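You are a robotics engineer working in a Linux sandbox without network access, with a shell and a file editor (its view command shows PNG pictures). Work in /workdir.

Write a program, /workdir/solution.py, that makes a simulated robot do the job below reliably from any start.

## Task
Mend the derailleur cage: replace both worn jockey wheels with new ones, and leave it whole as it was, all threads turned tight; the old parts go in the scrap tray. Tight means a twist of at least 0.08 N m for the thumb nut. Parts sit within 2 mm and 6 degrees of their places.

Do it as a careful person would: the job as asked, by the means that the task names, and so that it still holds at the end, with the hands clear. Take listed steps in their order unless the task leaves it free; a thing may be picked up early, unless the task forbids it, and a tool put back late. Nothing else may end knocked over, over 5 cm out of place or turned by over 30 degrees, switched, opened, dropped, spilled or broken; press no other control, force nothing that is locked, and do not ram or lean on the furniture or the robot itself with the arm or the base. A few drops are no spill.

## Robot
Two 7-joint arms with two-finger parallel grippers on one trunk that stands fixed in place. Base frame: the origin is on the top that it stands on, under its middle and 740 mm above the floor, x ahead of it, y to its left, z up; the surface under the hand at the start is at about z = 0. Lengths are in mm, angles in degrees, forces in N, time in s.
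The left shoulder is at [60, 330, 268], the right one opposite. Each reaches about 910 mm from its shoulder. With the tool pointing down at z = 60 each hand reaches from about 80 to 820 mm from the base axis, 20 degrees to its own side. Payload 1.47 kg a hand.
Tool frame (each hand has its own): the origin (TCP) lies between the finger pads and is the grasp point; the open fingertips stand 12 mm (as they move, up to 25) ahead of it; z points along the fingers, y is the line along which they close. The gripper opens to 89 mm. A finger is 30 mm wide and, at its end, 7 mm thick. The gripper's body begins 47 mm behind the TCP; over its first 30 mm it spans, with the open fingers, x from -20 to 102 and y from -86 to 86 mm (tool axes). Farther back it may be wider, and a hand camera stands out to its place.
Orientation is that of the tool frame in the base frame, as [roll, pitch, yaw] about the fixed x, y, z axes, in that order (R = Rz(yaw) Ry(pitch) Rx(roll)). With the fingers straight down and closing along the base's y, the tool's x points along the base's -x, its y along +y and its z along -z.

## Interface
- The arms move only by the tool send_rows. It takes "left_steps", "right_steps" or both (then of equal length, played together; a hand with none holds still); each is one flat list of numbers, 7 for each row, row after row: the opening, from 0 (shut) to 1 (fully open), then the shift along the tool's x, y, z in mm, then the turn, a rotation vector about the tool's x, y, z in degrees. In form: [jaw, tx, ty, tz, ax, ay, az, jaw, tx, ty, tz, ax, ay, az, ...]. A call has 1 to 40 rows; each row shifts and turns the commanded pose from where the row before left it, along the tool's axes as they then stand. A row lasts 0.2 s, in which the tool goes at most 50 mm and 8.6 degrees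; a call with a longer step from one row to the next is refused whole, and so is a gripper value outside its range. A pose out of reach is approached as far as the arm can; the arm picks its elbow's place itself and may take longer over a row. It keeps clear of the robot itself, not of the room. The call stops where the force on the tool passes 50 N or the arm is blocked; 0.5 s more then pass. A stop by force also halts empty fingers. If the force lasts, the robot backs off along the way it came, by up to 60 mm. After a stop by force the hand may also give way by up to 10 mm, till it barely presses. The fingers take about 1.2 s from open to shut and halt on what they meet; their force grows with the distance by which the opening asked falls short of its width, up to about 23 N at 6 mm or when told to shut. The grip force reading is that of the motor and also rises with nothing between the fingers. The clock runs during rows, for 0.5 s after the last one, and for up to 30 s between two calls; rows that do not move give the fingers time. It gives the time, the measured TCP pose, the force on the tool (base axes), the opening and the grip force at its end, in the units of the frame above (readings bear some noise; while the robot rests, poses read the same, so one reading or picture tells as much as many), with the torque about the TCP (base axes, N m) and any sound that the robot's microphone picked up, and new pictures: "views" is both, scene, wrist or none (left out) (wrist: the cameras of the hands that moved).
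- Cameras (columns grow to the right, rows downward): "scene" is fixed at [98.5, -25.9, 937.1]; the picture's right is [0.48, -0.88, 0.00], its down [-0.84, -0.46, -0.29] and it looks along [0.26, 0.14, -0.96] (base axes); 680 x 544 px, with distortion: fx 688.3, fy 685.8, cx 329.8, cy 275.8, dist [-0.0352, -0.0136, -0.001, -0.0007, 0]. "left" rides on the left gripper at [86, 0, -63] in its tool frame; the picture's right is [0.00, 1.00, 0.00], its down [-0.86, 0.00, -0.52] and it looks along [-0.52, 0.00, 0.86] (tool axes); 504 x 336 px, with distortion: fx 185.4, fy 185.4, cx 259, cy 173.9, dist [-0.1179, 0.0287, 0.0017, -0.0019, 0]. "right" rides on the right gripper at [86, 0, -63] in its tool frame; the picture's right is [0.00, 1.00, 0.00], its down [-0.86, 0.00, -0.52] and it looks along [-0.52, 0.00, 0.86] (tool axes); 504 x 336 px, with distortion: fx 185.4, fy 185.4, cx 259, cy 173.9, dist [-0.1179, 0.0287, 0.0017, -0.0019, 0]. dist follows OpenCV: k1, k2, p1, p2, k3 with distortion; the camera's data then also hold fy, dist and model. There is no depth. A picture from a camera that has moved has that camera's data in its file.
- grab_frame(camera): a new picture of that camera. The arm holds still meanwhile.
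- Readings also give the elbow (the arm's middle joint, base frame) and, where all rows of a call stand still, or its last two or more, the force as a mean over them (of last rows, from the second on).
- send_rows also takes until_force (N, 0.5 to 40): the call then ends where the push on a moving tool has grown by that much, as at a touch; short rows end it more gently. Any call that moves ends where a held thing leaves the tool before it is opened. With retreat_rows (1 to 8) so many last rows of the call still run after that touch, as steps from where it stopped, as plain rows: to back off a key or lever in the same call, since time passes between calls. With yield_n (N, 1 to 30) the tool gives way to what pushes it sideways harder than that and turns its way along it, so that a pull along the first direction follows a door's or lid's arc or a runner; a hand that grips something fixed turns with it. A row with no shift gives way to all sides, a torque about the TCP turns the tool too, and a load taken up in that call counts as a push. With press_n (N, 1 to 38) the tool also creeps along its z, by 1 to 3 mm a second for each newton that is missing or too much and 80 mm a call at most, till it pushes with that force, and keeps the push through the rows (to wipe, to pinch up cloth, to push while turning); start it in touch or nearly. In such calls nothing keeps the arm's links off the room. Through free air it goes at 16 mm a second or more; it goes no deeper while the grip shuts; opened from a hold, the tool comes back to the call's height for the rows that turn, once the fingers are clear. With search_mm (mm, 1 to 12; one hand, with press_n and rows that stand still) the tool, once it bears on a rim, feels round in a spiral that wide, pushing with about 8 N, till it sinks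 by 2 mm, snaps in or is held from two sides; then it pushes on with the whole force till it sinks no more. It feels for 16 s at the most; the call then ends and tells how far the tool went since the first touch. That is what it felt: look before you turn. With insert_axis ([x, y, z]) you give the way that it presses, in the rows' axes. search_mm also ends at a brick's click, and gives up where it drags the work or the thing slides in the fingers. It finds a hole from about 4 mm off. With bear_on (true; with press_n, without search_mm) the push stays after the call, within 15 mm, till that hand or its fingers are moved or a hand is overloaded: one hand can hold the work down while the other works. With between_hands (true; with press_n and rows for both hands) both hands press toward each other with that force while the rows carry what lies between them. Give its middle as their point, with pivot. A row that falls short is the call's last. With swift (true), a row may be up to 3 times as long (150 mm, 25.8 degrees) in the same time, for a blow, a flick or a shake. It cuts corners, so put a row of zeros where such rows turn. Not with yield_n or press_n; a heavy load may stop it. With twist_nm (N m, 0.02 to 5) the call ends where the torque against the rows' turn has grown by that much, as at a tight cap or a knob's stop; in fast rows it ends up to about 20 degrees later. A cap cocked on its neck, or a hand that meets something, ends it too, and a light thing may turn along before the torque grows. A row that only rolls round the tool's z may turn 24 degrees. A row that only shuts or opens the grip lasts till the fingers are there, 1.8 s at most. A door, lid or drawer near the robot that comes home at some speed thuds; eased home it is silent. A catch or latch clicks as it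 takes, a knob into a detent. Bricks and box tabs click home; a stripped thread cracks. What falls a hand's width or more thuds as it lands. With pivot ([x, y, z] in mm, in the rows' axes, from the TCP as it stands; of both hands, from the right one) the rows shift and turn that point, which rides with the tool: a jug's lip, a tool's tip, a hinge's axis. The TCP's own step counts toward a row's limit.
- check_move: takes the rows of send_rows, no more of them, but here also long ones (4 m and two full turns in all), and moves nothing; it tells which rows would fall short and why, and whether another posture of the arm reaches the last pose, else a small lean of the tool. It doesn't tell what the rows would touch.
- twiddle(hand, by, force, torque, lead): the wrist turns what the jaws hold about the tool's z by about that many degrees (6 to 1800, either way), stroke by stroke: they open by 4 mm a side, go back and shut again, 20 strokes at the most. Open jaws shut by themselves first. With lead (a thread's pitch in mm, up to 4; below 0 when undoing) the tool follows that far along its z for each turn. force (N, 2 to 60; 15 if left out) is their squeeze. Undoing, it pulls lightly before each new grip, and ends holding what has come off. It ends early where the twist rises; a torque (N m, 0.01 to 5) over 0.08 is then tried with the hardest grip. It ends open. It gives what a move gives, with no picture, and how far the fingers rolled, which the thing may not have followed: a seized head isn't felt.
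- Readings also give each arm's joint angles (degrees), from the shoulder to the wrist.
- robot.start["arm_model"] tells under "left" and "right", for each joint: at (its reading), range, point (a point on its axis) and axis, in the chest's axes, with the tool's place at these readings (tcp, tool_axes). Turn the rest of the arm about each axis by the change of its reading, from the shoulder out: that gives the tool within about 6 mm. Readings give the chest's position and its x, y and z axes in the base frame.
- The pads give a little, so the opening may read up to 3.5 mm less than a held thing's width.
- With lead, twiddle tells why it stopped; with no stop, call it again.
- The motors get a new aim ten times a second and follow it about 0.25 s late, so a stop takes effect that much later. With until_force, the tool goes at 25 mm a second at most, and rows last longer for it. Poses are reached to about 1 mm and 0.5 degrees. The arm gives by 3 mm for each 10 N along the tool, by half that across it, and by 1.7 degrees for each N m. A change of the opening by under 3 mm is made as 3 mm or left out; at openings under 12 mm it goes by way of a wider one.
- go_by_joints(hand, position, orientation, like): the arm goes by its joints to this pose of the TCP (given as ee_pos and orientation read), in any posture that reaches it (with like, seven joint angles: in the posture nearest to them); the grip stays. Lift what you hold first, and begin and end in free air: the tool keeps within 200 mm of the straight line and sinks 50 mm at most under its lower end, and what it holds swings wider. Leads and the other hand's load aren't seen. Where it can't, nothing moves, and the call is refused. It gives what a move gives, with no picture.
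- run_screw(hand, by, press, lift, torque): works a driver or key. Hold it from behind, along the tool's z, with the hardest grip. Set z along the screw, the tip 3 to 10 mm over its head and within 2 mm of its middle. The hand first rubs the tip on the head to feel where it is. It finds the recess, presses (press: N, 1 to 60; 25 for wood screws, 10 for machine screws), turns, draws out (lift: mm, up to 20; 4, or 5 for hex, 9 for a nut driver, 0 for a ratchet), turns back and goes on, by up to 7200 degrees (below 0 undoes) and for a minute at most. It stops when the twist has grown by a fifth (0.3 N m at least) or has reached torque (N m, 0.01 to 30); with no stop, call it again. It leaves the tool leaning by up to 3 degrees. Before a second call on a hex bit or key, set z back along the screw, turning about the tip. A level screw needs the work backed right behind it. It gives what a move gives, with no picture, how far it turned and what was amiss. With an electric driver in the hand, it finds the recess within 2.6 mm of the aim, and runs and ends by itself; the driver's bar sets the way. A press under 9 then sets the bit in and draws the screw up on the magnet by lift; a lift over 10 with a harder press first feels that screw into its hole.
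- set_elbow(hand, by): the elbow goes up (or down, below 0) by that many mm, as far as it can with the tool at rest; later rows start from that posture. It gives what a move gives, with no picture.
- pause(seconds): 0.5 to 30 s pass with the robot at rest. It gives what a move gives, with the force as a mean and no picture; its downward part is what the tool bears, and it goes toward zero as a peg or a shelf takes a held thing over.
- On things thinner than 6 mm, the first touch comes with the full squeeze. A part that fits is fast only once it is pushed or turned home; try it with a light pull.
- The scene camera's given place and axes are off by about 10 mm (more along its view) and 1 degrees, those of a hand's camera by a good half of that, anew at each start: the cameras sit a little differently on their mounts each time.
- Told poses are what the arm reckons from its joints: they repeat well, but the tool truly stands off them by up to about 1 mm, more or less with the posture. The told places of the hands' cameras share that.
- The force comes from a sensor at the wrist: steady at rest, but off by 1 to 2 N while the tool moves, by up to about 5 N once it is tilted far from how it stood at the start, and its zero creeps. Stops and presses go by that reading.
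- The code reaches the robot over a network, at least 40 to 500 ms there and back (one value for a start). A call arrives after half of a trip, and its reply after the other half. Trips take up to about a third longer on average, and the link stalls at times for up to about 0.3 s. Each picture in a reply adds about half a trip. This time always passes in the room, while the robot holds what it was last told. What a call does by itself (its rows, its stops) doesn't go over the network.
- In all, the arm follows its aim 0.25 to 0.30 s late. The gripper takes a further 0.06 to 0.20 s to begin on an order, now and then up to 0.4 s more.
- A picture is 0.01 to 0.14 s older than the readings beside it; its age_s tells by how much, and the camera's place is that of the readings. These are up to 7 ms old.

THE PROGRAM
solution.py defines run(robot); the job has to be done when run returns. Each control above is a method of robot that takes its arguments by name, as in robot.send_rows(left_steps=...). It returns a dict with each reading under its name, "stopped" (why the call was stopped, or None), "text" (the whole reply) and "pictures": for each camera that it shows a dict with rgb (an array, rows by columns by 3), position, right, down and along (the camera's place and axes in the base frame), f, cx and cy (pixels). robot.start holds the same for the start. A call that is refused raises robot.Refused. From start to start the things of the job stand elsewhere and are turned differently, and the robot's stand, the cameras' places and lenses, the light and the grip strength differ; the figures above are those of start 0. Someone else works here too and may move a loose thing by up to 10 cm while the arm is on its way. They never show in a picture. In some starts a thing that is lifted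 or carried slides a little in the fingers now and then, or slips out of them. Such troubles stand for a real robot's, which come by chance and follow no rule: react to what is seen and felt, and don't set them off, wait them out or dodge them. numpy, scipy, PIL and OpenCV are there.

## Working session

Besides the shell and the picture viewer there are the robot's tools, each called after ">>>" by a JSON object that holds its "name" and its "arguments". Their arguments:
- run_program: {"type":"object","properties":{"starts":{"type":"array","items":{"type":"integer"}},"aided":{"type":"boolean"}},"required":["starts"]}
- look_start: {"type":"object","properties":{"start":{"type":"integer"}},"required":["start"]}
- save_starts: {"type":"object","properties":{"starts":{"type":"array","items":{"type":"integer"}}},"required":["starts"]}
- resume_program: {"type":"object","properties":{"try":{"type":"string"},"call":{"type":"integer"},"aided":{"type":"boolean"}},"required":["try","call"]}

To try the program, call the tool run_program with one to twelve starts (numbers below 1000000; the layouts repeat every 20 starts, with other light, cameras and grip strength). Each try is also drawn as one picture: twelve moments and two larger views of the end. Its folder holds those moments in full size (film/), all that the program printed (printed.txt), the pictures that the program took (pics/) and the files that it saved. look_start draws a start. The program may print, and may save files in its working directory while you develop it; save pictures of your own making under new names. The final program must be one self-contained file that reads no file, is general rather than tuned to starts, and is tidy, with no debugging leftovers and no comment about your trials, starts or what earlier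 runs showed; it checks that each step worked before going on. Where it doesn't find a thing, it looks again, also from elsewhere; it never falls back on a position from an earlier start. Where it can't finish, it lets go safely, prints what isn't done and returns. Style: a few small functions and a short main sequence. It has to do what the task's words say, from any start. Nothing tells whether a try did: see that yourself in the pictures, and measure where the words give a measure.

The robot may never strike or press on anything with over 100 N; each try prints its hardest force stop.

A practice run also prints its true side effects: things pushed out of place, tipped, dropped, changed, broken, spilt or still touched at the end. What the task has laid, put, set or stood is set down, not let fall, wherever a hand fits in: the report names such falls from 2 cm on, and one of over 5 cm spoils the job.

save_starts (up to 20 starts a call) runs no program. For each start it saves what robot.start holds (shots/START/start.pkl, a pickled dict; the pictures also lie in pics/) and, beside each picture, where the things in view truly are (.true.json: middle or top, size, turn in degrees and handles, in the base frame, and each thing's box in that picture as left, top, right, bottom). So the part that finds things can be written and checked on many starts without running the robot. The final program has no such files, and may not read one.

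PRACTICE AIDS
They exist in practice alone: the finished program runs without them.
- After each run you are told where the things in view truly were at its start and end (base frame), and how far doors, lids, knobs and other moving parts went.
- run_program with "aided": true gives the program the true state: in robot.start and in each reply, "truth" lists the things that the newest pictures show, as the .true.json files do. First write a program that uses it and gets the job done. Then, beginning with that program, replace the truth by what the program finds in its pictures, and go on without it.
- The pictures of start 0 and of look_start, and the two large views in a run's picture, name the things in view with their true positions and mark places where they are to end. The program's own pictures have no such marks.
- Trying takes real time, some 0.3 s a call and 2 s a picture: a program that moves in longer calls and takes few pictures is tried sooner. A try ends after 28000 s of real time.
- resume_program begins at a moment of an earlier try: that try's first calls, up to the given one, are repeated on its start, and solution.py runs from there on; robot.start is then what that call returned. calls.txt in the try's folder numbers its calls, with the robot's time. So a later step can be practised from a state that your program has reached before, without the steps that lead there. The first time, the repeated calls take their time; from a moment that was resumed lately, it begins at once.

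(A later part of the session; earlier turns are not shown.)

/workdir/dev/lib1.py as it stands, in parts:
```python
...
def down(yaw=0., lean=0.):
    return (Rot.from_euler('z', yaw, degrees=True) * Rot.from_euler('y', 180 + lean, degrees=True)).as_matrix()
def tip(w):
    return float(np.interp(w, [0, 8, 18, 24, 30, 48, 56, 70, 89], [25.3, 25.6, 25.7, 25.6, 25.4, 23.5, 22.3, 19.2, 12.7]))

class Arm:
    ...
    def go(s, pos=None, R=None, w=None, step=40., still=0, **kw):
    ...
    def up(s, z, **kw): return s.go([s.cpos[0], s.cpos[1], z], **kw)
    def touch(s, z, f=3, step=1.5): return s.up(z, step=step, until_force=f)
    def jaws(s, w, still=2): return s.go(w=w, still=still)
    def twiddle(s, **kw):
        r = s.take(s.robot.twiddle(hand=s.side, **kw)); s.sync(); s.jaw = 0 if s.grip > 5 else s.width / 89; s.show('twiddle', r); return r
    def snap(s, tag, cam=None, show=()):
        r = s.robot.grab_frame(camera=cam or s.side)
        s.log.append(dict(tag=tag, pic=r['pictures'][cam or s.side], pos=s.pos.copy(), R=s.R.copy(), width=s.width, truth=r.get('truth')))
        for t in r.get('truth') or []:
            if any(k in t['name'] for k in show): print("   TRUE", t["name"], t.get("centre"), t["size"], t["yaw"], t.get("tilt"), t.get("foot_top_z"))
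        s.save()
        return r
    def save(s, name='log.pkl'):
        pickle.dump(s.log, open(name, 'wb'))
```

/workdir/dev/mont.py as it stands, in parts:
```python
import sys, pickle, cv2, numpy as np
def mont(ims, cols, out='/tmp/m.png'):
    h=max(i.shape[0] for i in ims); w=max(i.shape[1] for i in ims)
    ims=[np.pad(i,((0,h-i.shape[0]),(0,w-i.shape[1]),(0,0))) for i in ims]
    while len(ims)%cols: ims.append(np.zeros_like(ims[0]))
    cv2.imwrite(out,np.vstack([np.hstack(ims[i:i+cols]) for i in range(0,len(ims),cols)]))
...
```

```bash
cd /workdir; D=$(ls -d runs/* | tail -1); head -30 $D/printed.txt | cut -c1-200
```

```text
(0, 0) from [329.9  75.1  88.5] to [329.8  74.7  75.5] [ 0.4  0.3 -0.2] [0.03 0.03 0.  ] 48.5 False
(0, 0) from [329.6  74.9  88.3] to [329.9  75.1  74.8] [-0.1 -0.3  0. ] [ 0.05 -0.01  0.  ] 48.5 False
(0, 0.7) from [329.5  76.4  89. ] to [329.6  75.7  81.7] [ 0.  -0.5  0.4] [ 0.04 -0.03  0.  ] 48.5 True
(0, 1.4) from [329.8  77.   88.1] to [329.7  76.3  82.4] [ 0.  -0.4  0.4] [ 0.04 -0.01  0.01] 48.5 True
(0, 2) from [329.8  77.2  88. ] to [330.1  77.2  83. ] [ 0.  -0.4  0.7] [ 0.02 -0.02  0.  ] 48.5 True
(0, -0.7) from [330.2  74.6  88.1] to [330.1  74.9  74.9] [0.  0.4 0.1] [ 0.   -0.01  0.01] 48.5 False
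(0, -1.4) from [329.8  74.2  88.1] to [329.3  74.7  81.5] [ 0.   3.1 -1.1] [ 0.05 -0.03  0.  ] 48.5 True
(0, -2) from [329.9  72.9  89. ] to [330.3  73.1  83. ] [0.  0.  0.7] [0.   0.01 0.  ] 48.5 True
(0.7, 0) from [330.8  74.6  88.4] to [330.5  75.2  81.6] [-0.6  0.2  0.3] [-0.03 -0.02  0.  ] 48.5 True
(1.4, 0) from [331.9  75.5  88.5] to [331.   75.1  82.2] [-0.3 -0.5  0.4] [ 0.03 -0.01 -0.01] 48.5 True
(2, 0) from [331.8  75.6  88.1] to [331.1  75.2  82.6] [-0.6 -0.1  0.2] [0.02 0.   0.01] 48.5 True
(-0.7, 0) from [329.2  74.7  87.8] to [329.5  75.3  74.3] [ 0.  -0.1  0.1] [ 0.02 -0.01  0.01] 48.5 True
(-1.4, 0) from [329.   74.8  87.5] to [329.5  74.8  75.8] [ 1.4  0.9 -0.6] [ 0.03 -0.02  0.  ] 48.5 True
(-2, 0) from [328.5  74.7  89.1] to [329.1  75.1  81.7] [0.5 0.2 0.9] [ 0.04 -0.03  0.01] 48.5 True
(0, 0.7) from [330.5  76.1  88.3] to [330.2  75.8  81.7] [-0.2 -0.3  0.3] [0.01 0.   0.  ] 48.5 True
(0, -0.7) from [329.8  74.2  88. ] to [330.   74.8  76.3] [-0.3  0.9  0.8] [ 0.05 -0.01  0.01] 48.5 True
(0.7, 0) from [331.2  74.8  87.8] to [330.1  75.1  74. ] [-0.3  0.1  0. ] [ 0.02 -0.01  0.01] 48.5 False
(-0.7, 0) from [329.   75.4  87.7] to [329.7  75.2  73.3] [-0.2  0.  -0.1] [ 0.   -0.02  0.  ] 48.5 False
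   TRUE new jockey wheel [238.0, 155.0, 15.0] [48.0, 49.0, 6.0] -90.0 0 [12.0, 18.0]
   TRUE new jockey wheel [329.0, 75.0, 70.0] [48.0, 49.0, 6.0] -90.0 0 [66.0, 73.0]
go [330.   77.5  88. ] -> [330.6  77.1  87.9] ang [ 0.16 -0.08  0.16] F [-0.1 -0.1 -0.1] M [ 0.01 -0.02  0.  ] w 48.5 22.8 t 643.9 []
go [330.12  77.42  74.  ] -> [330.4  76.9  84.7] ang [ 0.16 -0.08  0.16] F [0.2 0.2 0.4] M [-0.01  0.01  0.  ] w 48.5 22.5 t 645.7 ['stopped in row 6 (right hand): the force on the tool changed by as 
go [330.12  77.42  84.7 ] -> [330.2  74.8  64.4] ang [-0.04 -0.08 -0.34] F [-0.63 -0.52  2.97] M [0.04 0.   0.  ] w 48.5 22.7 t 651.3 ['the right tool went since the first touch: [-0.5, -2.3, -20.0]',
   TRUE new jockey wheel [238.0, 155.0, 15.0] [48.0, 49.0, 6.0] -90.0 0 [12.0, 18.0]
   TRUE new jockey wheel [330.0, 75.0, 44.0] [48.0, 49.0, 6.0] -90.0 0 [41.0, 47.0]
go [330.2  74.8  90. ] -> [330.   75.   89.9] ang [-0.03  0.02 -0.27] F [-0.2 -0.2 -0.2] M [ 0.03 -0.02  0.  ] w 48.5 22.4 t 653.6 []
go [332.  75.  88.] -> [332.5  74.9  88.8] ang [ 0.08 -0.08 -0.24] F [ 0.  -0.1 -0.1] M [0. 0. 0.] w 48.5 22.1 t 654.4 []
go [332.1   74.98  74.  ] -> [332.7  75.1  84.5] ang [-0.02  0.02 -0.24] F [0.  0.  0.2] M [ 0.01 -0.01  0.  ] w 48.5 23.2 t 656.3 ['stopped in row 6 (right hand): the force on the tool changed by as 
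go [332.1   74.98  84.5 ] -> [330.3  75.2  64.3] ang [-0.12 -0.08 -0.14] F [-0.22 -0.35  3.21] M [ 0.   -0.04  0.  ] w 48.5 22.7 t 662.7 ['the right tool went since the first touch: [-2.8, -0.5, -20.2
   TRUE new jockey wheel [238.0, 155.0, 15.0] [48.0, 49.0, 6.0] -90.0 0 [12.0, 18.0]
```

```bash
cd /workdir; cat dev/lib1.py > solution.py; cat >> solution.py <<'EOF'

def seat(a, p, yaw, z0, zseat):
    a.go([p[0], p[1], 110], down(yaw)); a.up(z0)
    r = a.touch(zseat - 1, f=3, step=1.5)
    if a.pos[2] > zseat + 1:
        a.go(still=2, press_n=5, search_mm=3)

def run(robot):
    a = Arm(robot, 'right')
    seat(a, (330, 75), 0, 89, 64); a.jaws(58); a.up(110)
    a.go([238, 155, 110], down(0), w=58); a.up(35); a.jaws(0); a.up(110)
    seat(a, (330, 145), 0, 89, 64); a.jaws(58); a.up(110); a.snap('wheels', show=['new'])
    for q, p in [((230, 215), (330, 75)), ((280, 215), (330, 145))]:
        a.go([q[0], q[1], 110], down(-90), w=30); a.up(40); a.touch(25); a.jaws(0); a.up(110)
        seat(a, p, -90, 91, 72.5); a.jaws(30); a.up(110); a.snap('shield', show=['shield'])
    a.go([429, 21, 110], down(-90), w=34); a.up(36.7); a.jaws(0); a.up(110)
    seat(a, (330, 110), -90, 90, 75.5); a.jaws(34); a.up(110); a.snap('plate', show=['plate'])
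    for q, p in [((320, 5), (330, 75)), ((359, 5), (330, 145))]:
        a.go([q[0], q[1], 110], down(0), w=30); a.up(31.5); a.jaws(0); a.up(110)
        a.go([p[0], p[1], 110], down(0)); a.up(92); a.touch(80); a.snap('nut on', show=['nut'])
        a.go(still=2, press_n=4, search_mm=2); a.snap('nut on', show=['nut'])
        for i in range(5):
            r = a.twiddle(by=1800, force=20, lead=0.8, torque=0.12); a.snap('nut on', show=['nut'])
            if 'stopped' in r['text']: break
        a.jaws(30); a.up(110)
    a.up(200); a.snap('end', show=['nut', 'plate', 'new'])
EOF
```

```text
(no output)
```

>>> {"name": "resume_program", "arguments": {"try": "006_start0", "call": 131, "aided": true}}

```text
start 0: the program ran to its end; ended at 853 s after 81 calls; force stops 0; side effects: none; picture: runs/009_start0/film.png
truly, at the start (base frame, mm): new jockey wheel middle [238.0, 155.0, 15.0], turned -90.0 degrees; new jockey wheel middle [238.0, 70.0, 15.0], turned -90.0 degrees; cage plate middle [330.0, 110.0, 52.0], turned -90.0 degrees; thumb nut middle [330.0, 145.0, 59.0], turned -90.0 degrees; thumb nut middle [330.0, 75.0, 59.0], turned -90.0 degrees; worn jockey wheel middle [330.0, 145.0, 44.0], turned -90.0 degrees; worn jockey wheel middle [330.0, 75.0, 44.0], turned -90.0 degrees; scrap tray top [295.0, -118.0, 3.0], turned -90.0 degrees; leaflet middle [621.0, 37.0, 133.0], turned -93.0 degrees; scrap tray middle [295.0, -118.0, 11.0], turned -90.0 degrees; lamp lens middle [405.0, -275.0, 15.0], turned -90.0 degrees; side lens middle [310.0, -235.0, 15.0], turned -90.0 degrees; sixteen-tooth cog middle [168.0, 510.0, 21.0], turned -90.0 degrees; side lens middle [310.0, -285.0, 15.0], turned -90.0 degrees
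truly, at the end (base frame, mm): bearing shield middle [330.0, 145.0, 39.0], turned -91.0 degrees; bearing shield middle [330.0, 145.0, 49.0], turned -91.0 degrees; new jockey wheel middle [330.0, 145.0, 44.0], turned -90.0 degrees; bearing shield middle [330.0, 75.0, 39.0], turned -90.0 degrees; bearing shield middle [330.0, 75.0, 49.0], turned -97.0 degrees; new jockey wheel middle [330.0, 75.0, 44.0], turned -90.0 degrees; cage plate middle [330.0, 110.0, 52.0], turned -90.0 degrees; thumb nut middle [330.0, 145.0, 59.0], turned -111.0 degrees; thumb nut middle [319.0, -16.0, 9.0], turned -107.0 degrees; worn jockey wheel middle [325.0, -118.0, 7.0], turned -8.0 degrees; worn jockey wheel middle [265.0, -119.0, 7.0], turned -9.0 degrees; scrap tray top [295.0, -118.0, 3.0], turned -90.0 degrees; leaflet middle [621.0, 37.0, 133.0], turned -93.0 degrees; scrap tray middle [295.0, -118.0, 11.0], turned -90.0 degrees; sixteen-tooth cog middle [168.0, 510.0, 21.0], turned -90.0 degrees; seventeen-tooth cog middle [235.0, 612.0, 21.0], turned -90.0 degrees
.06] F [-0.1  0.   0.7] M [-0.01 -0.03  0.  ] w 17.7 22.8 t 684.9 ['stopped in row 6 (right hand): the force on the tool changed by as muc']
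   TRUE thumb nut [330.0, 145.0, 64.0] [18.0, 18.0, 10.0] -109.0 0 [59.0, 69.0]
   TRUE thumb nut [319.0, -16.0, 9.0] [18.0, 18.0, 10.0] -107.0 0 [4.0, 14.0]
go [330.   145.17  87.3 ] -> [330.1 145.   87.1] ang [0.48 0.24 0.04] F [-0.11 -0.02  3.92] M [ 0.01 -0.04 -0.01] w 17.7 22.7 t 691.2 ['the right tool went since the first touch: [-0.1, -0.2, -0.2]', 'stopped in row 3 (right hand): it sank and bears again, or is held fro']
   TRUE thumb nut [330.0, 145.0, 64.0] [18.0, 18.0, 10.0] -109.0 0 [59.0, 69.0]
   TRUE thumb nut [319.0, -16.0, 9.0] [18.0, 18.0, 10.0] -107.0 0 [4.0, 14.0]
twiddle -> [330.6 144.9  85.3] ang [0. 0. 0.] F [-0.45  0.07  0.31] M [-0.02 -0.07  0.01] w 27.9 0.0 t 755.6 ['fingers rolled: 1210.0', 'strokes: 7']
   TRUE thumb nut [330.0, 145.0, 62.0] [18.0, 18.0, 10.0] 124.0 0 [57.0, 67.0]
   TRUE thumb nut [319.0, -16.0, 9.0] [18.0, 18.0, 10.0] -107.0 0 [4.0, 14.0]
twiddle -> [330.5 145.1  83.4] ang [0. 0. 0.] F [-0.52 -0.04 -0.02] M [-0.01 -0.06  0.01] w 27.6 0.0 t 816.3 ['fingers rolled: 900.0', 'strokes: 6']
   TRUE thumb nut [330.0, 145.0, 60.0] [18.0, 18.0, 10.0] -56.0 0 [55.0, 65.0]
   TRUE thumb nut [319.0, -16.0, 9.0] [18.0, 18.0, 10.0] -107.0 0 [4.0, 14.0]
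twiddle -> [330.1 144.7  83. ] ang [0. 0. 0.] F [-0.35  0.11 -0.17] M [-0.02 -0.06  0.01] w 27.6 0.1 t 849.6 ['fingers rolled: 182.0', 'strokes: 4', 'stopped: the twist at the wrist rose to the torque asked for']
   TRUE thumb nut [330.0, 145.0, 59.0] [18.0, 18.0, 10.0] -111.0 0 [54.0, 64.0]
   TRUE thumb nut [319.0, -16.0, 9.0] [18.0, 18.0, 10.0] -107.0 0 [4.0, 14.0]
go [330.1 144.7  83. ] -> [330.1 144.7  83. ] ang [0. 0. 0.] F [-0.41  0.09 -0.17] M [-0.04 -0.07  0.  ] w 30.4 0.1 t 851.0 []
go [330.1 144.7 110. ] -> [329.8 144.4 109.7] ang [0. 0. 0.] F [-0.7 -0.2 -0.2] M [ 0.03 -0.12  0.  ] w 30.4 0.0 t 851.9 []
go [330.04 144.64 200.  ] -> [329.8 144.7 199.8] ang [0. 0. 0.] F [-0.1 -0.2 -0.5] M [ 0.02 -0.03  0.01] w 30.4 0.0 t 853.2 []
   TRUE new jockey wheel [330.0, 145.0, 44.0] [48.0, 49.0, 6.0] -90.0 0 [41.0, 47.0]
   TRUE new jockey wheel [330.0, 75.0, 44.0] [48.0, 49.0, 6.0] -90.0 0 [41.0, 47.0]
   TRUE cage plate [330.0, 110.0, 52.0] [100.0, 30.0, 3.0] -90.0 0 [51.0, 54.0]
   TRUE thumb nut [330.0, 145.0, 59.0] [18.0, 18.0, 10.0] -111.0 0 [54.0, 64.0]
   TRUE thumb nut [319.0, -16.0, 9.0] [18.0, 18.0, 10.0] -107.0 0 [4.0, 14.0]
```

```bash
cd /workdir; D=$(ls -d runs/* | tail -1); grep -v "110. *\] ->" $D/printed.txt | sed 's/ang \[[^]]*\]//; s/M \[[^]]*\]//; s/stopped in row [0-9]* (right hand)//' | cut -c1-230 | head -60
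```

```text
go [330.  75.  89.] -> [329.   74.7  88.8]  F [0.1 0.  0.1]  w 48.5 22.6 t 550.7 []
go [329.8   74.94  63.  ] -> [329.8  74.9  63.9]  F [ 0.   0.3 -0.2]  w 48.5 22.3 t 555.0 []
go [329.8   74.93  63.18] -> [329.9  75.   63.9]  F [ 0.13 -0.19  0.19]  w 58.0 0.1 t 556.7 []
go [238.1  154.84  35.  ] -> [237.9 155.   36. ]  F [0.1 0.  0.3]  w 58.0 0.0 t 560.3 []
go [238.06 154.87  35.2 ] -> [238.3 154.6  34.8]  F [-0.05  0.18  0.33]  w 48.5 22.5 t 562.2 []
go [329.94 144.96  89.  ] -> [329.8 145.2  89.6]  F [-0.1 -0.1  0.1]  w 48.5 22.6 t 565.4 []
go [329.91 145.01  63.  ] -> [329.8 145.1  64. ]  F [0.2 0.1 0.6]  w 48.5 22.3 t 569.8 [': the force on the tool changed by as mu']
go [329.91 145.01  64.  ] -> [329.8 145.2  63.9]  F [ 0.1  -0.04  0.29]  w 58.3 0.0 t 571.5 []
   TRUE new jockey wheel [330.0, 145.0, 44.0] [48.0, 49.0, 6.0] -90.0 0 [41.0, 47.0]
   TRUE new jockey wheel [330.0, 75.0, 44.0] [48.0, 49.0, 6.0] -90.0 0 [41.0, 47.0]
go [230.22 215.16  40.  ] -> [230.4 215.7  40.5]  F [-0.2 -0.1  0.2]  w 30.4 0.1 t 576.9 []
go [230.26 215.27  25.  ] -> [231.  215.   29.4]  F [-0.3  0.1  0.2]  w 30.4 0.1 t 579.4 [': the force on the tool changed by as muc']
go [230.26 215.27  29.4 ] -> [229.6 214.9  29.7]  F [-1.68 -1.1   1.69]  w 22.0 23.2 t 581.0 []
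go [330.04  74.86  91.  ] -> [330.   75.3  91.3]  F [-0.3 -0.2  0.1]  w 21.7 22.8 t 585.0 []
go [330.03  74.95  71.5 ] -> [330.7  75.5  72.9]  F [0.  0.1 0.9]  w 21.7 23.0 t 588.7 [': the force on the tool changed by as mu']
go [330.03  74.95  72.9 ] -> [330.7  75.4  72.8]  F [-0.06 -0.04  0.42]  w 30.0 0.0 t 590.4 []
   TRUE bearing shield [330.0, 145.0, 39.0] [22.0, 22.0, 4.0] -91.0 0 [37.0, 41.0]
   TRUE bearing shield [280.0, 215.0, 6.0] [22.0, 22.0, 4.0] -91.0 0 [4.0, 8.0]
   TRUE bearing shield [330.0, 75.0, 39.0] [22.0, 22.0, 4.0] -90.0 0 [37.0, 41.0]
   TRUE bearing shield [330.0, 75.0, 49.0] [22.0, 22.0, 4.0] -97.0 0 [47.0, 51.0]
go [280.26 214.98  40.  ] -> [280.6 215.6  40.2]  F [0.3 0.  0.4]  w 30.0 0.0 t 594.0 []
go [280.33 215.1   25.  ] -> [280.4 215.2  29.6]  F [-0.2 -0.2  1. ]  w 30.0 0.0 t 596.6 [': the force on the tool changed by as mu']
go [280.33 215.1   29.6 ] -> [280.4 215.3  29.9]  F [-0.41  0.15  1.12]  w 22.0 22.5 t 598.2 []
go [329.9  145.12  91.  ] -> [330.1 145.3  91.5]  F [-0.2  0.3  0.3]  w 22.0 22.6 t 601.6 []
go [329.94 145.16  71.5 ] -> [330.7 145.5  72.7]  F [-0.1 -0.4  2.4]  w 22.0 22.9 t 605.1 []
go [329.94 145.16  71.5 ] -> [330.1 145.3  72.4]  F [-0.43 -0.33  2.33]  w 30.0 0.5 t 606.6 []
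   TRUE bearing shield [330.0, 145.0, 39.0] [22.0, 22.0, 4.0] -91.0 0 [37.0, 41.0]
   TRUE bearing shield [330.0, 145.0, 49.0] [22.0, 22.0, 4.0] -91.0 0 [47.0, 51.0]
   TRUE bearing shield [330.0, 75.0, 39.0] [22.0, 22.0, 4.0] -90.0 0 [37.0, 41.0]
   TRUE bearing shield [330.0, 75.0, 49.0] [22.0, 22.0, 4.0] -97.0 0 [47.0, 51.0]
go [429.14  20.96  36.7 ] -> [429.3  21.1  37. ]  F [0.  0.3 0.4]  w 34.0 0.1 t 610.5 []
go [429.17  20.99  36.76] -> [429.   20.7  36.4]  F [-0.09 -0.08  0.23]  w 19.9 23.0 t 612.4 []
go [330.12 110.02  90.  ] -> [329.2 110.1  89.7]  F [-0.1 -0.2  0.1]  w 19.9 22.6 t 615.9 []
go [329.94 110.04  74.5 ] -> [330.4 110.7  75.3]  F [-0.1 -0.2  1.8]  w 19.9 23.2 t 618.8 []
go [329.94 110.04  74.5 ] -> [330.1 110.5  74.4]  F [-0.21 -0.04  0.72]  w 34.0 0.2 t 620.5 []
   TRUE cage plate [330.0, 110.0, 52.0] [100.0, 30.0, 3.0] -90.0 0 [51.0, 54.0]
go [319.98   5.08  31.5 ] -> [319.3   5.2  31.3]  F [0.1 0.  0.2]  w 30.0 0.0 t 625.8 []
go [319.84   5.1   31.46] -> [319.4   5.   31.3]  F [-0.08 -0.17  0.29]  w 17.7 22.9 t 627.7 []
go [330.16  75.04  92.  ] -> [329.9  75.1  92. ]  F [-0.4  0.  -0.1]  w 0.0 17.8 t 631.0 []
go [330.11  75.05  80.  ] -> [330.2  75.5  85.9]  F [-0.1 -0.1  0.7]  w 0.0 18.0 t 633.0 [': the force on the tool changed by as muc']
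   TRUE thumb nut [359.0, 5.0, 9.0] [18.0, 18.0, 10.0] -109.0 0 [4.0, 14.0]
   TRUE thumb nut [319.0, -16.0, 9.0] [18.0, 18.0, 10.0] -107.0 0 [4.0, 14.0]
go [330.11  75.05  85.9 ] -> [331.1  75.5  85.7]  F [-1.24 -0.89  4.1 ]  w 0.0 17.7 t 650.4 ['the right tool went since the first touch: [0.9, 0.1, 0.0]']
   TRUE thumb nut [359.0, 5.0, 9.0] [18.0, 18.0, 10.0] -109.0 0 [4.0, 14.0]
   TRUE thumb nut [319.0, -16.0, 9.0] [18.0, 18.0, 10.0] -107.0 0 [4.0, 14.0]
twiddle -> [330.9  75.2  85.8]  F [-1.17 -0.41  3.19]  w 0.0 18.5 t 670.3 ['fingers rolled: 280.0', 'strokes: 2', 'stopped: the grip shut on nothing']
   TRUE thumb nut [359.0, 5.0, 9.0] [18.0, 18.0, 10.0] -109.0 0 [4.0, 14.0]
   TRUE thumb nut [319.0, -16.0, 9.0] [18.0, 18.0, 10.0] -107.0 0 [4.0, 14.0]
go [330.9  75.2  85.8] -> [331.2  75.3  85.7]  F [-0.13  0.    0.16]  w 30.0 0.1 t 672.4 []
go [359.02   5.08  31.5 ] -> [359.6   5.4  32.1]  F [-0.2  0.   0.4]  w 30.0 0.1 t 677.7 []
go [359.14   5.14  31.62] -> [359.5   5.   31.9]  F [-0.25 -0.01  0.36]  w 17.7 22.6 t 679.6 []
go [330.   145.06  92.  ] -> [330.  145.6  92.2]  F [-0.1 -0.1  0.3]  w 17.7 23.5 t 683.2 []
go [330.   145.17  80.  ] -> [330.2 145.2  87.3]  F [-0.1  0.   0.7]  w 17.7 22.8 t 684.9 [': the force on the tool changed by as muc']
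   TRUE thumb nut [330.0, 145.0, 64.0] [18.0, 18.0, 10.0] -109.0 0 [59.0, 69.0]
   TRUE thumb nut [319.0, -16.0, 9.0] [18.0, 18.0, 10.0] -107.0 0 [4.0, 14.0]
go [330.   145.17  87.3 ] -> [330.1 145.   87.1]  F [-0.11 -0.02  3.92]  w 17.7 22.7 t 691.2 ['the right tool went since the first touch: [-0.1, -0.2, -0.2]', ': it sank and bears again, or is held fro']
   TRUE thumb nut [330.0, 145.0, 64.0] [18.0, 18.0, 10.0] -109.0 0 [59.0, 69.0]
   TRUE thumb nut [319.0, -16.0, 9.0] [18.0, 18.0, 10.0] -107.0 0 [4.0, 14.0]
twiddle -> [330.6 144.9  85.3]  F [-0.45  0.07  0.31]  w 27.9 0.0 t 755.6 ['fingers rolled: 1210.0', 'strokes: 7']
   TRUE thumb nut [330.0, 145.0, 62.0] [18.0, 18.0, 10.0] 124.0 0 [57.0, 67.0]
```

```bash
cd /workdir; cat > dev/vis0.py <<'EOF'
import numpy as np, cv2, pickle
from scipy.spatial.transform import Rotation as Rot
from scipy.optimize import least_squares
np.set_printoptions(precision=2, suppress=True, linewidth=160)
class View:
    def __init__(s, pic, mount=np.zeros(6)):
        s.pic = pic; s.rgb = pic['rgb'].astype(np.float32); s.set(mount)
    def set(s, mount):
        p = s.pic; R = np.array([p['right'], p['down'], p['along']], float).T
        s.pos = np.array(p['position']) + R @ mount[:3]; s.R = R @ Rot.from_rotvec(np.radians(mount[3:])).as_matrix(); return s
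    def project(s, pts):
        p = s.pic; q = (np.asarray(pts, float) - s.pos) @ s.R
        z = np.maximum(q[..., 2], 1e-3); x, y = q[..., 0] / z, q[..., 1] / z
        k1, k2, p1, p2, k3 = p['dist']; r2 = x * x + y * y
        g = 1 + r2 * (k1 + r2 * (k2 + r2 * k3))
        return np.stack([p['cx'] + p['f'] * (x * g + 2 * p1 * x * y + p2 * (r2 + 2 * x * x)), p['cy'] + p['fy'] * (y * g + p1 * (r2 + 2 * y * y) + 2 * p2 * x * y)], -1)
    def patch(s, c, half, res):
        t = np.arange(-round(half / res), round(half / res) + 1) * res
        X, Y = np.meshgrid(t, t, indexing='ij')
        uv = s.project(np.stack([c[0] + X, c[1] + Y, np.full_like(X, c[2])], -1)).astype(np.float32)
        return cv2.remap(s.rgb, uv[..., 0], uv[..., 1], cv2.INTER_CUBIC)
def ring_fit(v, c, radii, reach=8, res=.4):
    half = max(radii) + reach + 2
    P = np.log(np.clip(v.patch(c, half, res), 0, 255) + 20)
    P = cv2.GaussianBlur(P, (0, 0), 1)
    gx, gy = np.gradient(P, axis=(0, 1))
    xx, yy, xy = (gx * gx).sum(-1), (gy * gy).sum(-1), (gx * gy).sum(-1)
    m = np.sqrt(xx + yy + .02 ** 2)
    A, B = (xx - yy) / m, 2 * xy / m
    n = int((max(radii) + 2) / res); t = np.arange(-n, n + 1) * res; X, Y = np.meshgrid(t, t, indexing='ij'); r = np.hypot(X, Y); a = np.arctan2(Y, X)
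    w = sum(np.exp(-(r - q) ** 2 / .5) / q ** .5 for q in radii)
    S = cv2.matchTemplate(A.astype('f4'), (w * np.cos(2 * a)).astype('f4'), cv2.TM_CCORR) + cv2.matchTemplate(B.astype('f4'), (w * np.sin(2 * a)).astype('f4'), cv2.TM_CCORR)
    i, j = np.unravel_index(np.argmax(S[1:-1, 1:-1]), S[1:-1, 1:-1].shape); i += 1; j += 1
    di = .5 * (S[i - 1, j] - S[i + 1, j]) / (S[i - 1, j] - 2 * S[i, j] + S[i + 1, j]); dj = .5 * (S[i, j - 1] - S[i, j + 1]) / (S[i, j - 1] - 2 * S[i, j] + S[i, j + 1])
    return np.array(c) + [(i + di - (S.shape[0] - 1) / 2) * res, (j + dj - (S.shape[1] - 1) / 2) * res, 0], S[i, j] / w.sum()
EOF
cat > dev/cal0.py <<'EOF'
import sys; sys.path.insert(0,'dev')
from vis0 import *
L=pickle.load(open('runs/002_start0/log.pkl','rb'))
V=[View(L[i]['pic']) for i in [0,1,2,3,4,5,7,8]]
P=np.array([[330,75,64],[330,145,64],[238,70,18],[238,155,18.]]); rad=[[9],[9],[8,2.7],[8,2.7]]
m=np.zeros(6)
for it in range(3):
    obs=[]
    for k,v in enumerate(V):
        v.set(m)
        for j in range(4):
            uv=v.project(P[j])
            if not(20<uv[0]<484 and 20<uv[1]<235): continue
            c,s=ring_fit(v,P[j],rad[j],8 if it==0 else 3); obs.append((k,j,v.project(c)))
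            if it==2: print(k,j,c-P[j],round(s,3))
    def f(x):
        Q=P.copy(); Q[:,:2]=x[6:].reshape(4,2)
        return np.concatenate([V[k].set(x[:6]).project(Q[j])-uv for k,j,uv in obs])
    r=least_squares(f,np.r_[m,P[:,:2].ravel()],loss='soft_l1',f_scale=.5); m=r.x[:6]; P[:,:2]=r.x[6:].reshape(4,2)
    print(m,P[:,:2].ravel(),np.sqrt(np.mean(r.fun**2)))
np.save('/tmp/m0.npy',m)
v=View(L[3]['pic'],m)
im=v.patch([330,110,4],170,.35)[::-1,::-1]
im=(255*(np.clip(im,0,255)/255)**.6).astype('u1')[...,::-1].copy()
for t in range(-150,151,50):
    q=int((170-t)/.35); cv2.line(im,(q,0),(q,12),(0,255,255)); cv2.putText(im,str(t),(q+2,24),0,.45,(0,255,255)); cv2.line(im,(0,q),(12,q),(0,255,255)); cv2.putText(im,str(t),(14,q+4),0,.45,(0,255,255))
cv2.imwrite('/tmp/m.png',im)
EOF
python3 dev/cal0.py
```

```text
[-6.2  -7.01  4.67 -1.44  2.17 -0.6 ] [331.23  73.16 334.18 147.63 241.54  71.34 239.2  156.01] 3.0485540583991075
[-8.56 -6.03  6.57 -1.37  3.    0.37] [331.49  73.72 336.2  147.05 243.93  71.85 240.84 158.12] 3.6728664084864064
0 0 [-7.04  4.69  0.  ] 0.059
0 1 [-0.09  2.43  0.  ] 0.097
0 2 [-0.48  0.55  0.  ] 0.087
0 3 [0.37 1.63 0.  ] 0.178
1 0 [1.09 0.24 0.  ] 0.072
1 1 [-0.    0.62  0.  ] 0.1
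2 0 [-0.33  1.62  0.  ] 0.072
2 1 [-4.03 -2.44  0.  ] 0.08
2 2 [-1.48 -4.37  0.  ] 0.152
2 3 [-0.04 -0.3   0.  ] 0.246
3 0 [ 0.11 -1.89  0.  ] 0.088
3 1 [ 0.74 -0.25  0.  ] 0.133
3 2 [-0.14 -0.92  0.  ] 0.161
3 3 [1.34 0.01 0.  ] 0.196
4 2 [ 0.92 -0.81  0.  ] 0.053
4 3 [0.22 0.64 0.  ] 0.078
5 0 [-0.44  2.83  0.  ] 0.113
5 2 [ 0.3  -0.22  0.  ] 0.03
5 3 [-0.52  0.96  0.  ] 0.028
6 3 [-0.12 -1.13  0.  ] 0.051
7 2 [-0.02 -0.3   0.  ] 0.057
[-7.96 -6.7   7.16 -1.43  2.93  0.32] [330.83  75.32 335.77 147.22 243.61  71.38 240.64 158.18] 1.9069819353712887
```

View /tmp/m.png

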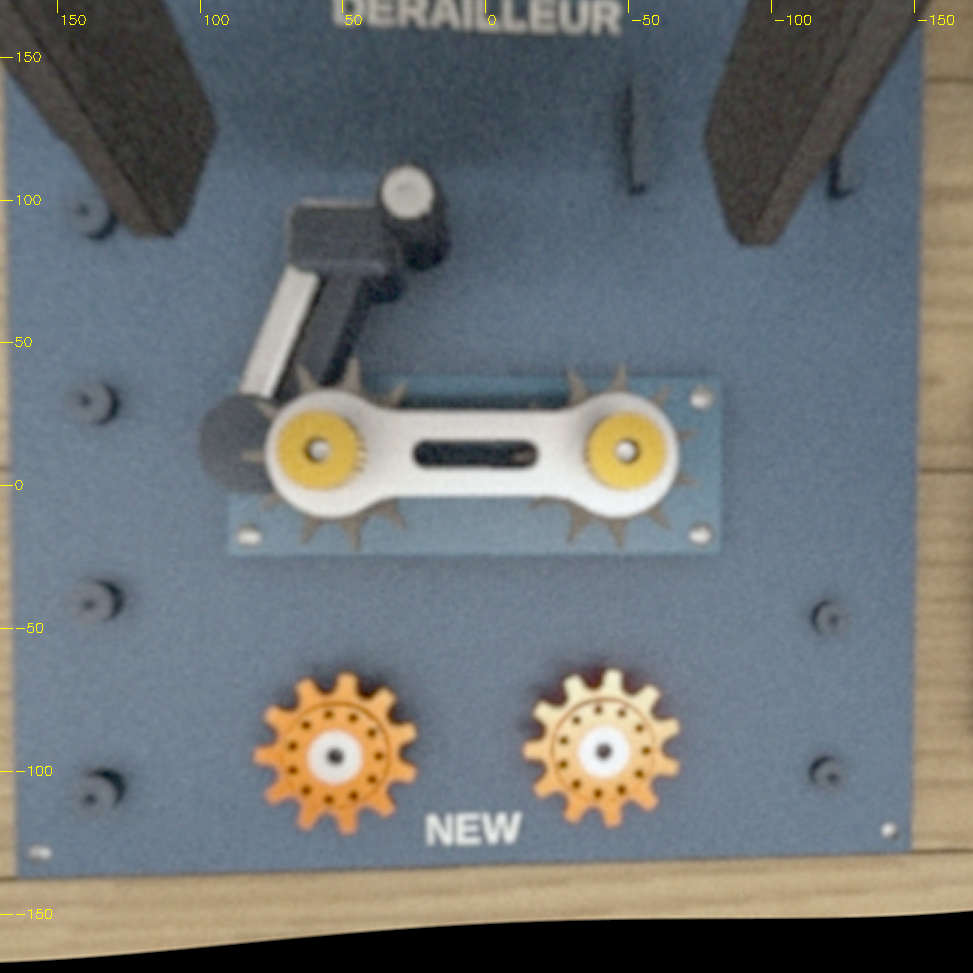

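```bash
cd /workdir; df -h . | tail -1; sed -i 's/^        s.save()$//' dev/lib1.py; cat dev/lib1.py > solution.py; cat >> solution.py <<'EOF'

# name: (truth name, width, thickness, depth of tips under its bottom)
K = dict(nut=('thumb nut', 18, 10, -1), shield=('bearing shield', 22, 4, 0), plate=('cage plate', 20, 3, 2),
         worn=('worn jockey wheel', 48.8, 6, 3), new=('new jockey wheel', 48.8, 6, 5))
def fwd(yaw): return np.array([np.cos(np.radians(yaw)), np.sin(np.radians(yaw)), 0])
class Job:
    def __init__(s, robot):
        s.a = a = Arm(robot, 'right'); s.b = Arm(robot, 'left'); s.robot = robot
        s.out = open('moves.txt', 'w')
        show = a.show
        import contextlib
        def quiet(*k):
            with contextlib.redirect_stdout(s.out): show(*k)
        a.show = quiet; s.b.show = quiet
    def truth(s, r, kind, near):
        c = [t for t in r['truth'] if t['name'] == K[kind][0]]
        return min(c, key=lambda t: np.linalg.norm(np.array(t['centre']) - near)) if c else None
    def look(s, kind, p, yaw=0):
        a = s.a
        if a.pos[2] < 95: a.up(100)
        a.go(np.r_[p[:2], 100] + 71 * fwd(yaw), down(yaw), w=89 if kind in ('worn', 'new', 'plate') else 60)
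        t = s.truth(a.snap('look ' + kind), kind, p)
        if t is None or np.linalg.norm(np.array(t['centre']) - p) > 3: print('  MOVED', kind, p, t and (t['centre'], t['tilt'], t['yaw']), a.r['clock'])
        return t
    def held(s, kind): return abs(s.a.width - K[kind][1]) < 2
    def pick(s, kind, p, yaw):
        a = s.a; _, w, h, deep = K[kind]
        for i in range(4):
            t = s.look(kind, p, 0)
            if t is None or t['tilt'] > 8: raise RuntimeError(('lost', kind, t))
            p = np.array(t['centre'])
            if kind == 'plate': yaw = (t['yaw'] + 180) % 180 - 180
            a.go(np.r_[p[:2], 100], down(yaw), w=w + 9)
            z = p[2] - h / 2 - deep + tip(w)
            a.up(z + h + deep + 4); a.touch(z - (1 if deep == 0 else 0)); a.jaws(0)
            if s.held(kind):
                s.drop = a.pos[2] - (p[2] - h / 2); a.snap('grip ' + kind); return p
            print('  MISSED', kind, p, a.width, a.r['clock']); a.jaws(w + 9)
        raise RuntimeError('no grip')
    def carry(s, kind, pts, yaw):
        a = s.a
        for q in pts:
            a.go([q[0], q[1], q[2] + s.drop], down(yaw), step=20)
            if not s.held(kind):
                print('  SLIPPED', kind, q, a.pos, a.r['clock']); return False
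        r = a.snap('held ' + kind); t = s.truth(r, kind, a.pos - [0, 0, 22])
        d = a.R.T @ (np.array(t['centre']) - a.pos) - [0, 0, s.drop - K[kind][2] / 2]
        if np.linalg.norm(d) > 1.6 or t['tilt'] > 1: print('  SLID', kind, d, t['tilt'], t['yaw'], a.r['clock'])
        return True
    def off(s, kind, p, q, yaw, yaw2=None):
        a = s.a
        for i in range(5):
            p = s.pick(kind, p, yaw)
            if kind == 'nut' and p[2] > 50:
                for j in range(5):
                    a.twiddle(by=-1800, force=30, lead=-0.8)
                    if a.width < 20: break
                a.up(a.pos[2] + 2); s.drop = 27; a.go(R=down(yaw))
            h = 66 if p[2] > 30 else 30
            ok = s.carry(kind, [np.r_[p[:2], h]], yaw) and s.carry(kind, [np.r_[q[:2], h], np.r_[q[:2], q[2] + 8]], yaw if yaw2 is None else yaw2)
            if ok:
                a.touch(q[2] + s.drop - 8)
                if not s.held(kind): print('  SLIPPED at touch', kind)
                a.jaws(K[kind][1] + 7); a.up(100); return np.r_[a.pos[:2], q[2] + K[kind][2] / 2]
            p = np.r_[a.pos[:2], 8]
    def on(s, kind, p, q, yaw):
        a = s.a
        for i in range(5):
            p = s.pick(kind, p, yaw)
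            if s.carry(kind, [np.r_[p[:2], 66]], yaw) and s.carry(kind, [np.r_[q[:2], 66]], yaw):
                z = q[2] + s.drop
                a.touch(z - 1)
                if a.pos[2] > z + 1 and s.held(kind):
                    z0 = a.pos[2] - z; a.go(still=2, press_n=5, search_mm=3); print('  search', kind, round(z0, 1), round(a.pos[2] - z, 1))
                if s.held(kind):
                    if kind == 'nut':
                        for j in range(5):
                            r = a.twiddle(by=1800, force=20, lead=0.8, torque=0.12)
                            if 'stopped' in r['text']: break
                    a.jaws(K[kind][1] + 9); a.up(100); return
                print('  SLIPPED at stud', kind)
            p = np.r_[a.pos[:2], 8]
    def run(s):
        a = s.a; T = s.robot.start['truth']
        s.b.up(max(s.b.pos[2], 340)); s.b.go([280, 500, 380])
        a.go([330, 80, 270], down(0, 25)); r = a.snap('survey')
        c = np.array([t['centre'] for t in r['truth'] if t['name'] == 'cage plate'][0]) * [1, 1, 0]
        for yaw, z in [(0, 200), (-90, 200), (-180, 200), (-180, 110), (-90, 110), (0, 110)]:
            a.go(c + [-46, 0, z] + 35 * fwd(yaw) * (1 if z < 150 else .3), down(yaw)); a.snap('cal')
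        st = [c + [0, -35, 0], c + [0, 35, 0]]
        nuts = [s.off('nut', st[k] + [0, 0, 59], c + [[5, -115, 4], [55, -125, 4]][k], 0) for k in (0, 1)]
        plate = s.off('plate', c + [0, 0, 52], c + [108, -90, 12], -90)
        sh = [s.off('shield', st[k] + [0, 0, 49], c + [[55, -85, 4], [55, -45, 4]][k], 0) for k in (0, 1)]
        for k in (0, 1):
            a.go(c + [-35 + 71, -228, 130], down(0)); r = a.snap('tray')
            tr = [t for t in r['truth'] if t['name'] == 'scrap tray' and 'top' in t][0]
            if np.linalg.norm(np.array(tr['top']) - c - [-35, -228, 3]) > 3: print('  MOVED tray', tr)
            s.off('worn', st[k] + [0, 0, 44], np.array(tr['top']) + (60 * k - 30) * fwd(tr['yaw'] + 90), -90, tr['yaw'] + 90)
        for k in (0, 1): s.on('new', c + [-92, [-40, 45][k], 15], st[k] + [0, 0, 41], -90)
        for k in (0, 1): s.on('shield', sh[k], st[k] + [0, 0, 47], 0)
        s.on('plate', plate, c + [0, 0, 51], -90)
        for k in (0, 1): s.on('nut', nuts[k], st[k] + [0, 0, 59], 0)
        a.go(c + [30, -80, 200], down(0, 25)); a.snap('end')

def run(robot):
    j = Job(robot)
    try: j.run()
    except RuntimeError as e: print('FAILED', e); j.a.up(150); j.a.snap('fail')
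    finally: j.a.save()
EOF
cp solution.py dev/aided1.py
```

```text
/dev/vda        252G  1.5G   80G   2% /
```

>>> {"name": "run_program", "arguments": {"starts": [1,2,3,8], "aided": true}}

```text
start 1: the program ran to its end; ended at 852 s after 242 calls; force stops 0; side effects: none; picture: runs/010_start1/film.png
truly, at the start (base frame, mm): new jockey wheel middle [238.0, 105.0, 15.0], turned -90.0 degrees; new jockey wheel middle [238.0, 20.0, 15.0], turned -90.0 degrees; cage plate middle [330.0, 60.0, 52.0], turned -90.0 degrees; thumb nut middle [330.0, 95.0, 59.0], turned -90.0 degrees; thumb nut middle [330.0, 25.0, 59.0], turned -90.0 degrees; worn jockey wheel middle [330.0, 95.0, 44.0], turned -90.0 degrees; worn jockey wheel middle [330.0, 25.0, 44.0], turned -90.0 degrees; scrap tray top [295.0, -168.0, 3.0], turned -90.0 degrees; scrap tray middle [295.0, -168.0, 11.0], turned -90.0 degrees; leaflet middle [633.0, -1.0, 133.0], turned -89.0 degrees; side lens middle [310.0, -285.0, 15.0], turned -90.0 degrees; lamp lens middle [405.0, -325.0, 15.0], turned -90.0 degrees; side lens middle [310.0, -335.0, 15.0], turned -90.0 degrees; circuit board middle [222.0, -332.0, 18.0], turned -90.0 degrees
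truly, at the end (base frame, mm): new jockey wheel middle [330.0, 95.0, 44.0], turned -90.0 degrees; new jockey wheel middle [330.0, 25.0, 44.0], turned -90.0 degrees; cage plate middle [330.0, 60.0, 52.0], turned -90.0 degrees; thumb nut middle [379.0, -47.0, 9.0], turned -90.0 degrees; thumb nut middle [330.0, 25.0, 59.0], turned -84.0 degrees; worn jockey wheel middle [325.0, -167.0, 7.0], turned -1.0 degrees; worn jockey wheel middle [266.0, -168.0, 7.0], turned -1.0 degrees; scrap tray top [295.0, -168.0, 3.0], turned -90.0 degrees; scrap tray middle [295.0, -168.0, 11.0], turned -90.0 degrees; leaflet middle [633.0, -1.0, 133.0], turned -89.0 degrees; side lens middle [310.0, -285.0, 15.0], turned -90.0 degrees; leaflet middle [398.0, 650.0, 133.0], turned -90.0 degrees; lamp lens middle [405.0, -325.0, 15.0], turned -90.0 degrees; seventeen-tooth cog middle [235.0, 562.0, 21.0], turned -90.0 degrees; side lens middle [310.0, -335.0, 15.0], turned -90.0 degrees; circuit board middle [222.0, -332.0, 18.0], turned -90.0 degrees
  search new 19.3 -0.2
  SLID new [ 0.18  0.35 -1.6 ] 0 -90.0 578.1
  search shield 12.7 -0.1
  search shield 5.5 0.1

start 2: the program ran to its end; ended at 1067 s after 242 calls; force stops 0; side effects: none; picture: runs/010_start2/film.png
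truly, at the start (base frame, mm): new jockey wheel middle [238.0, 205.0, 15.0], turned -90.0 degrees; new jockey wheel middle [238.0, 120.0, 15.0], turned -90.0 degrees; cage plate middle [330.0, 160.0, 52.0], turned -90.0 degrees; thumb nut middle [330.0, 195.0, 59.0], turned -90.0 degrees; thumb nut middle [330.0, 125.0, 59.0], turned -90.0 degrees; worn jockey wheel middle [330.0, 195.0, 44.0], turned -90.0 degrees; worn jockey wheel middle [330.0, 125.0, 44.0], turned -90.0 degrees; scrap tray top [295.0, -68.0, 3.0], turned -90.0 degrees; leaflet middle [625.0, 140.0, 133.0], turned -92.0 degrees; sixteen-tooth cog middle [168.0, 560.0, 21.0], turned -90.0 degrees; scrap tray middle [295.0, -68.0, 11.0], turned -90.0 degrees; leaflet middle [399.0, 750.0, 133.0], turned -90.0 degrees; seventeen-tooth cog middle [235.0, 662.0, 21.0], turned -90.0 degrees; lamp lens middle [405.0, -225.0, 15.0], turned -90.0 degrees; side lens middle [310.0, -185.0, 15.0], turned -90.0 degrees
truly, at the end (base frame, mm): new jockey wheel middle [330.0, 195.0, 44.0], turned -90.0 degrees; new jockey wheel middle [330.0, 125.0, 44.0], turned -90.0 degrees; cage plate middle [330.0, 160.0, 52.0], turned -90.0 degrees; thumb nut middle [330.0, 195.0, 59.0], turned -89.0 degrees; thumb nut middle [330.0, 125.0, 59.0], turned -89.0 degrees; worn jockey wheel middle [325.0, -71.0, 7.0], turned 0.0 degrees; worn jockey wheel middle [264.0, -70.0, 7.0], turned 1.0 degrees; scrap tray top [295.0, -70.0, 3.0], turned -90.0 degrees; scrap tray middle [295.0, -70.0, 11.0], turned -90.0 degrees; leaflet middle [625.0, 140.0, 133.0], turned -92.0 degrees; side lens middle [310.0, -185.0, 15.0], turned -90.0 degrees; lamp lens middle [405.0, -225.0, 15.0], turned -90.0 degrees; side lens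 middle [310.0, -235.0, 15.0], turned -90.0 degrees; sixteen-tooth cog middle [168.0, 560.0, 21.0], turned -90.0 degrees; circuit board middle [222.0, -232.0, 18.0], turned -90.0 degrees; seventeen-tooth cog middle [235.0, 662.0, 21.0], turned -90.0 degrees
  SLID worn [1.63 0.23 0.3 ] 0 -89.0 547.1
  search shield 5.5 0.1

start 3: the program ran to its end; ended at 631 s after 196 calls; force stops 0; side effects: none; picture: runs/010_start3/film.png
truly, at the start (base frame, mm): new jockey wheel middle [188.0, 105.0, 15.0], turned -90.0 degrees; new jockey wheel middle [188.0, 20.0, 15.0], turned -90.0 degrees; cage plate middle [280.0, 60.0, 52.0], turned -90.0 degrees; thumb nut middle [280.0, 95.0, 59.0], turned -90.0 degrees; thumb nut middle [280.0, 25.0, 59.0], turned -90.0 degrees; worn jockey wheel middle [280.0, 95.0, 44.0], turned -90.0 degrees; worn jockey wheel middle [280.0, 25.0, 44.0], turned -90.0 degrees; scrap tray top [245.0, -168.0, 3.0], turned -90.0 degrees; leaflet middle [574.0, -3.0, 133.0], turned -93.0 degrees; scrap tray middle [245.0, -168.0, 11.0], turned -90.0 degrees; side lens middle [260.0, -285.0, 15.0], turned -90.0 degrees; lamp lens middle [355.0, -325.0, 15.0], turned -90.0 degrees; side lens middle [260.0, -335.0, 15.0], turned -90.0 degrees; circuit board middle [172.0, -332.0, 18.0], turned -90.0 degrees; leaflet middle [539.0, -460.0, 133.0], turned -90.0 degrees
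truly, at the end (base frame, mm): bearing shield middle [335.0, 15.0, 6.0], turned -90.0 degrees; new jockey wheel middle [280.0, 95.0, 44.0], turned -90.0 degrees; bearing shield middle [314.0, -47.0, 6.0], turned -91.0 degrees; new jockey wheel middle [280.0, 25.0, 44.0], turned -90.0 degrees; cage plate middle [388.0, -31.0, 14.0], turned -90.0 degrees; thumb nut middle [337.0, -64.0, 9.0], turned -90.0 degrees; thumb nut middle [285.0, -55.0, 9.0], turned -90.0 degrees; worn jockey wheel middle [275.0, -167.0, 7.0], turned -1.0 degrees; worn jockey wheel middle [215.0, -168.0, 7.0], turned 0.0 degrees; scrap tray top [245.0, -168.0, 3.0], turned -90.0 degrees; scrap tray middle [245.0, -168.0, 11.0], turned -90.0 degrees; leaflet middle [574.0, -3.0, 133.0], turned -93.0 degrees; side lens middle [260.0, -285.0, 15.0], turned -90.0 degrees; lamp lens middle [355.0, -325.0, 15.0], turned -90.0 degrees; side lens middle [260.0, -335.0, 15.0], turned -90.0 degrees; leaflet middle [348.0, 650.0, 133.0], turned -90.0 degrees
  SLID nut [ 1.23  0.57 -1.1 ] 1 -91.0 226.1
  MISSED shield [335. -25.   6.] 0.0 596.8
  MOVED shield [335. -25.   6.] ([314.0, -47.0, 6.0], 0, -91.0) 600.9
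  MISSED shield [314. -47.   6.] 0.0 606.6
  MISSED shield [314. -47.   6.] 0.0 617.8
  MISSED shield [314. -47.   6.] 0.0 627.5
FAILED no grip

start 8: the program ran to its end; ended at 970 s after 243 calls; force stops 0; side effects: none; picture: runs/010_start8/film.png
truly, at the start (base frame, mm): new jockey wheel middle [238.0, 155.0, 15.0], turned -90.0 degrees; new jockey wheel middle [238.0, 69.0, 15.0], turned -95.0 degrees; cage plate middle [330.0, 110.0, 52.0], turned -90.0 degrees; thumb nut middle [330.0, 145.0, 59.0], turned -90.0 degrees; thumb nut middle [330.0, 75.0, 59.0], turned -90.0 degrees; worn jockey wheel middle [330.0, 145.0, 44.0], turned -90.0 degrees; worn jockey wheel middle [330.0, 75.0, 44.0], turned -90.0 degrees; scrap tray top [295.0, -118.0, 3.0], turned -90.0 degrees; scrap tray middle [295.0, -118.0, 11.0], turned -90.0 degrees; leaflet middle [615.0, 44.0, 133.0], turned -90.0 degrees; leaflet middle [399.0, 700.0, 133.0], turned -90.0 degrees; side lens middle [310.0, -235.0, 15.0], turned -90.0 degrees; lamp lens middle [405.0, -275.0, 15.0], turned -90.0 degrees; side lens middle [310.0, -285.0, 15.0], turned -90.0 degrees; circuit board middle [222.0, -282.0, 18.0], turned -90.0 degrees
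truly, at the end (base frame, mm): new jockey wheel middle [330.0, 145.0, 44.0], turned -89.0 degrees; new jockey wheel middle [330.0, 75.0, 44.0], turned -98.0 degrees; cage plate middle [330.0, 110.0, 52.0], turned -90.0 degrees; thumb nut middle [330.0, 145.0, 59.0], turned -91.0 degrees; thumb nut middle [330.0, 75.0, 59.0], turned -90.0 degrees; worn jockey wheel middle [326.0, -120.0, 7.0], turned 1.0 degrees; worn jockey wheel middle [266.0, -120.0, 7.0], turned 0.0 degrees; scrap tray top [295.0, -120.0, 3.0], turned -90.0 degrees; scrap tray middle [295.0, -120.0, 11.0], turned -90.0 degrees; leaflet middle [615.0, 44.0, 133.0], turned -90.0 degrees; side lens middle [310.0, -235.0, 15.0], turned -90.0 degrees; lamp lens middle [405.0, -275.0, 15.0], turned -90.0 degrees; side lens middle [310.0, -285.0, 15.0], turned -90.0 degrees; leaflet middle [399.0, 700.0, 133.0], turned -90.0 degrees; circuit board middle [222.0, -282.0, 18.0], turned -90.0 degrees
  SLID nut [ 1.14  0.24 -1.1 ] 1 -91.0 431.1
  search new 11.3 -0.5
  search shield 5.1 -0.1
  search shield 12.6 0.1
```

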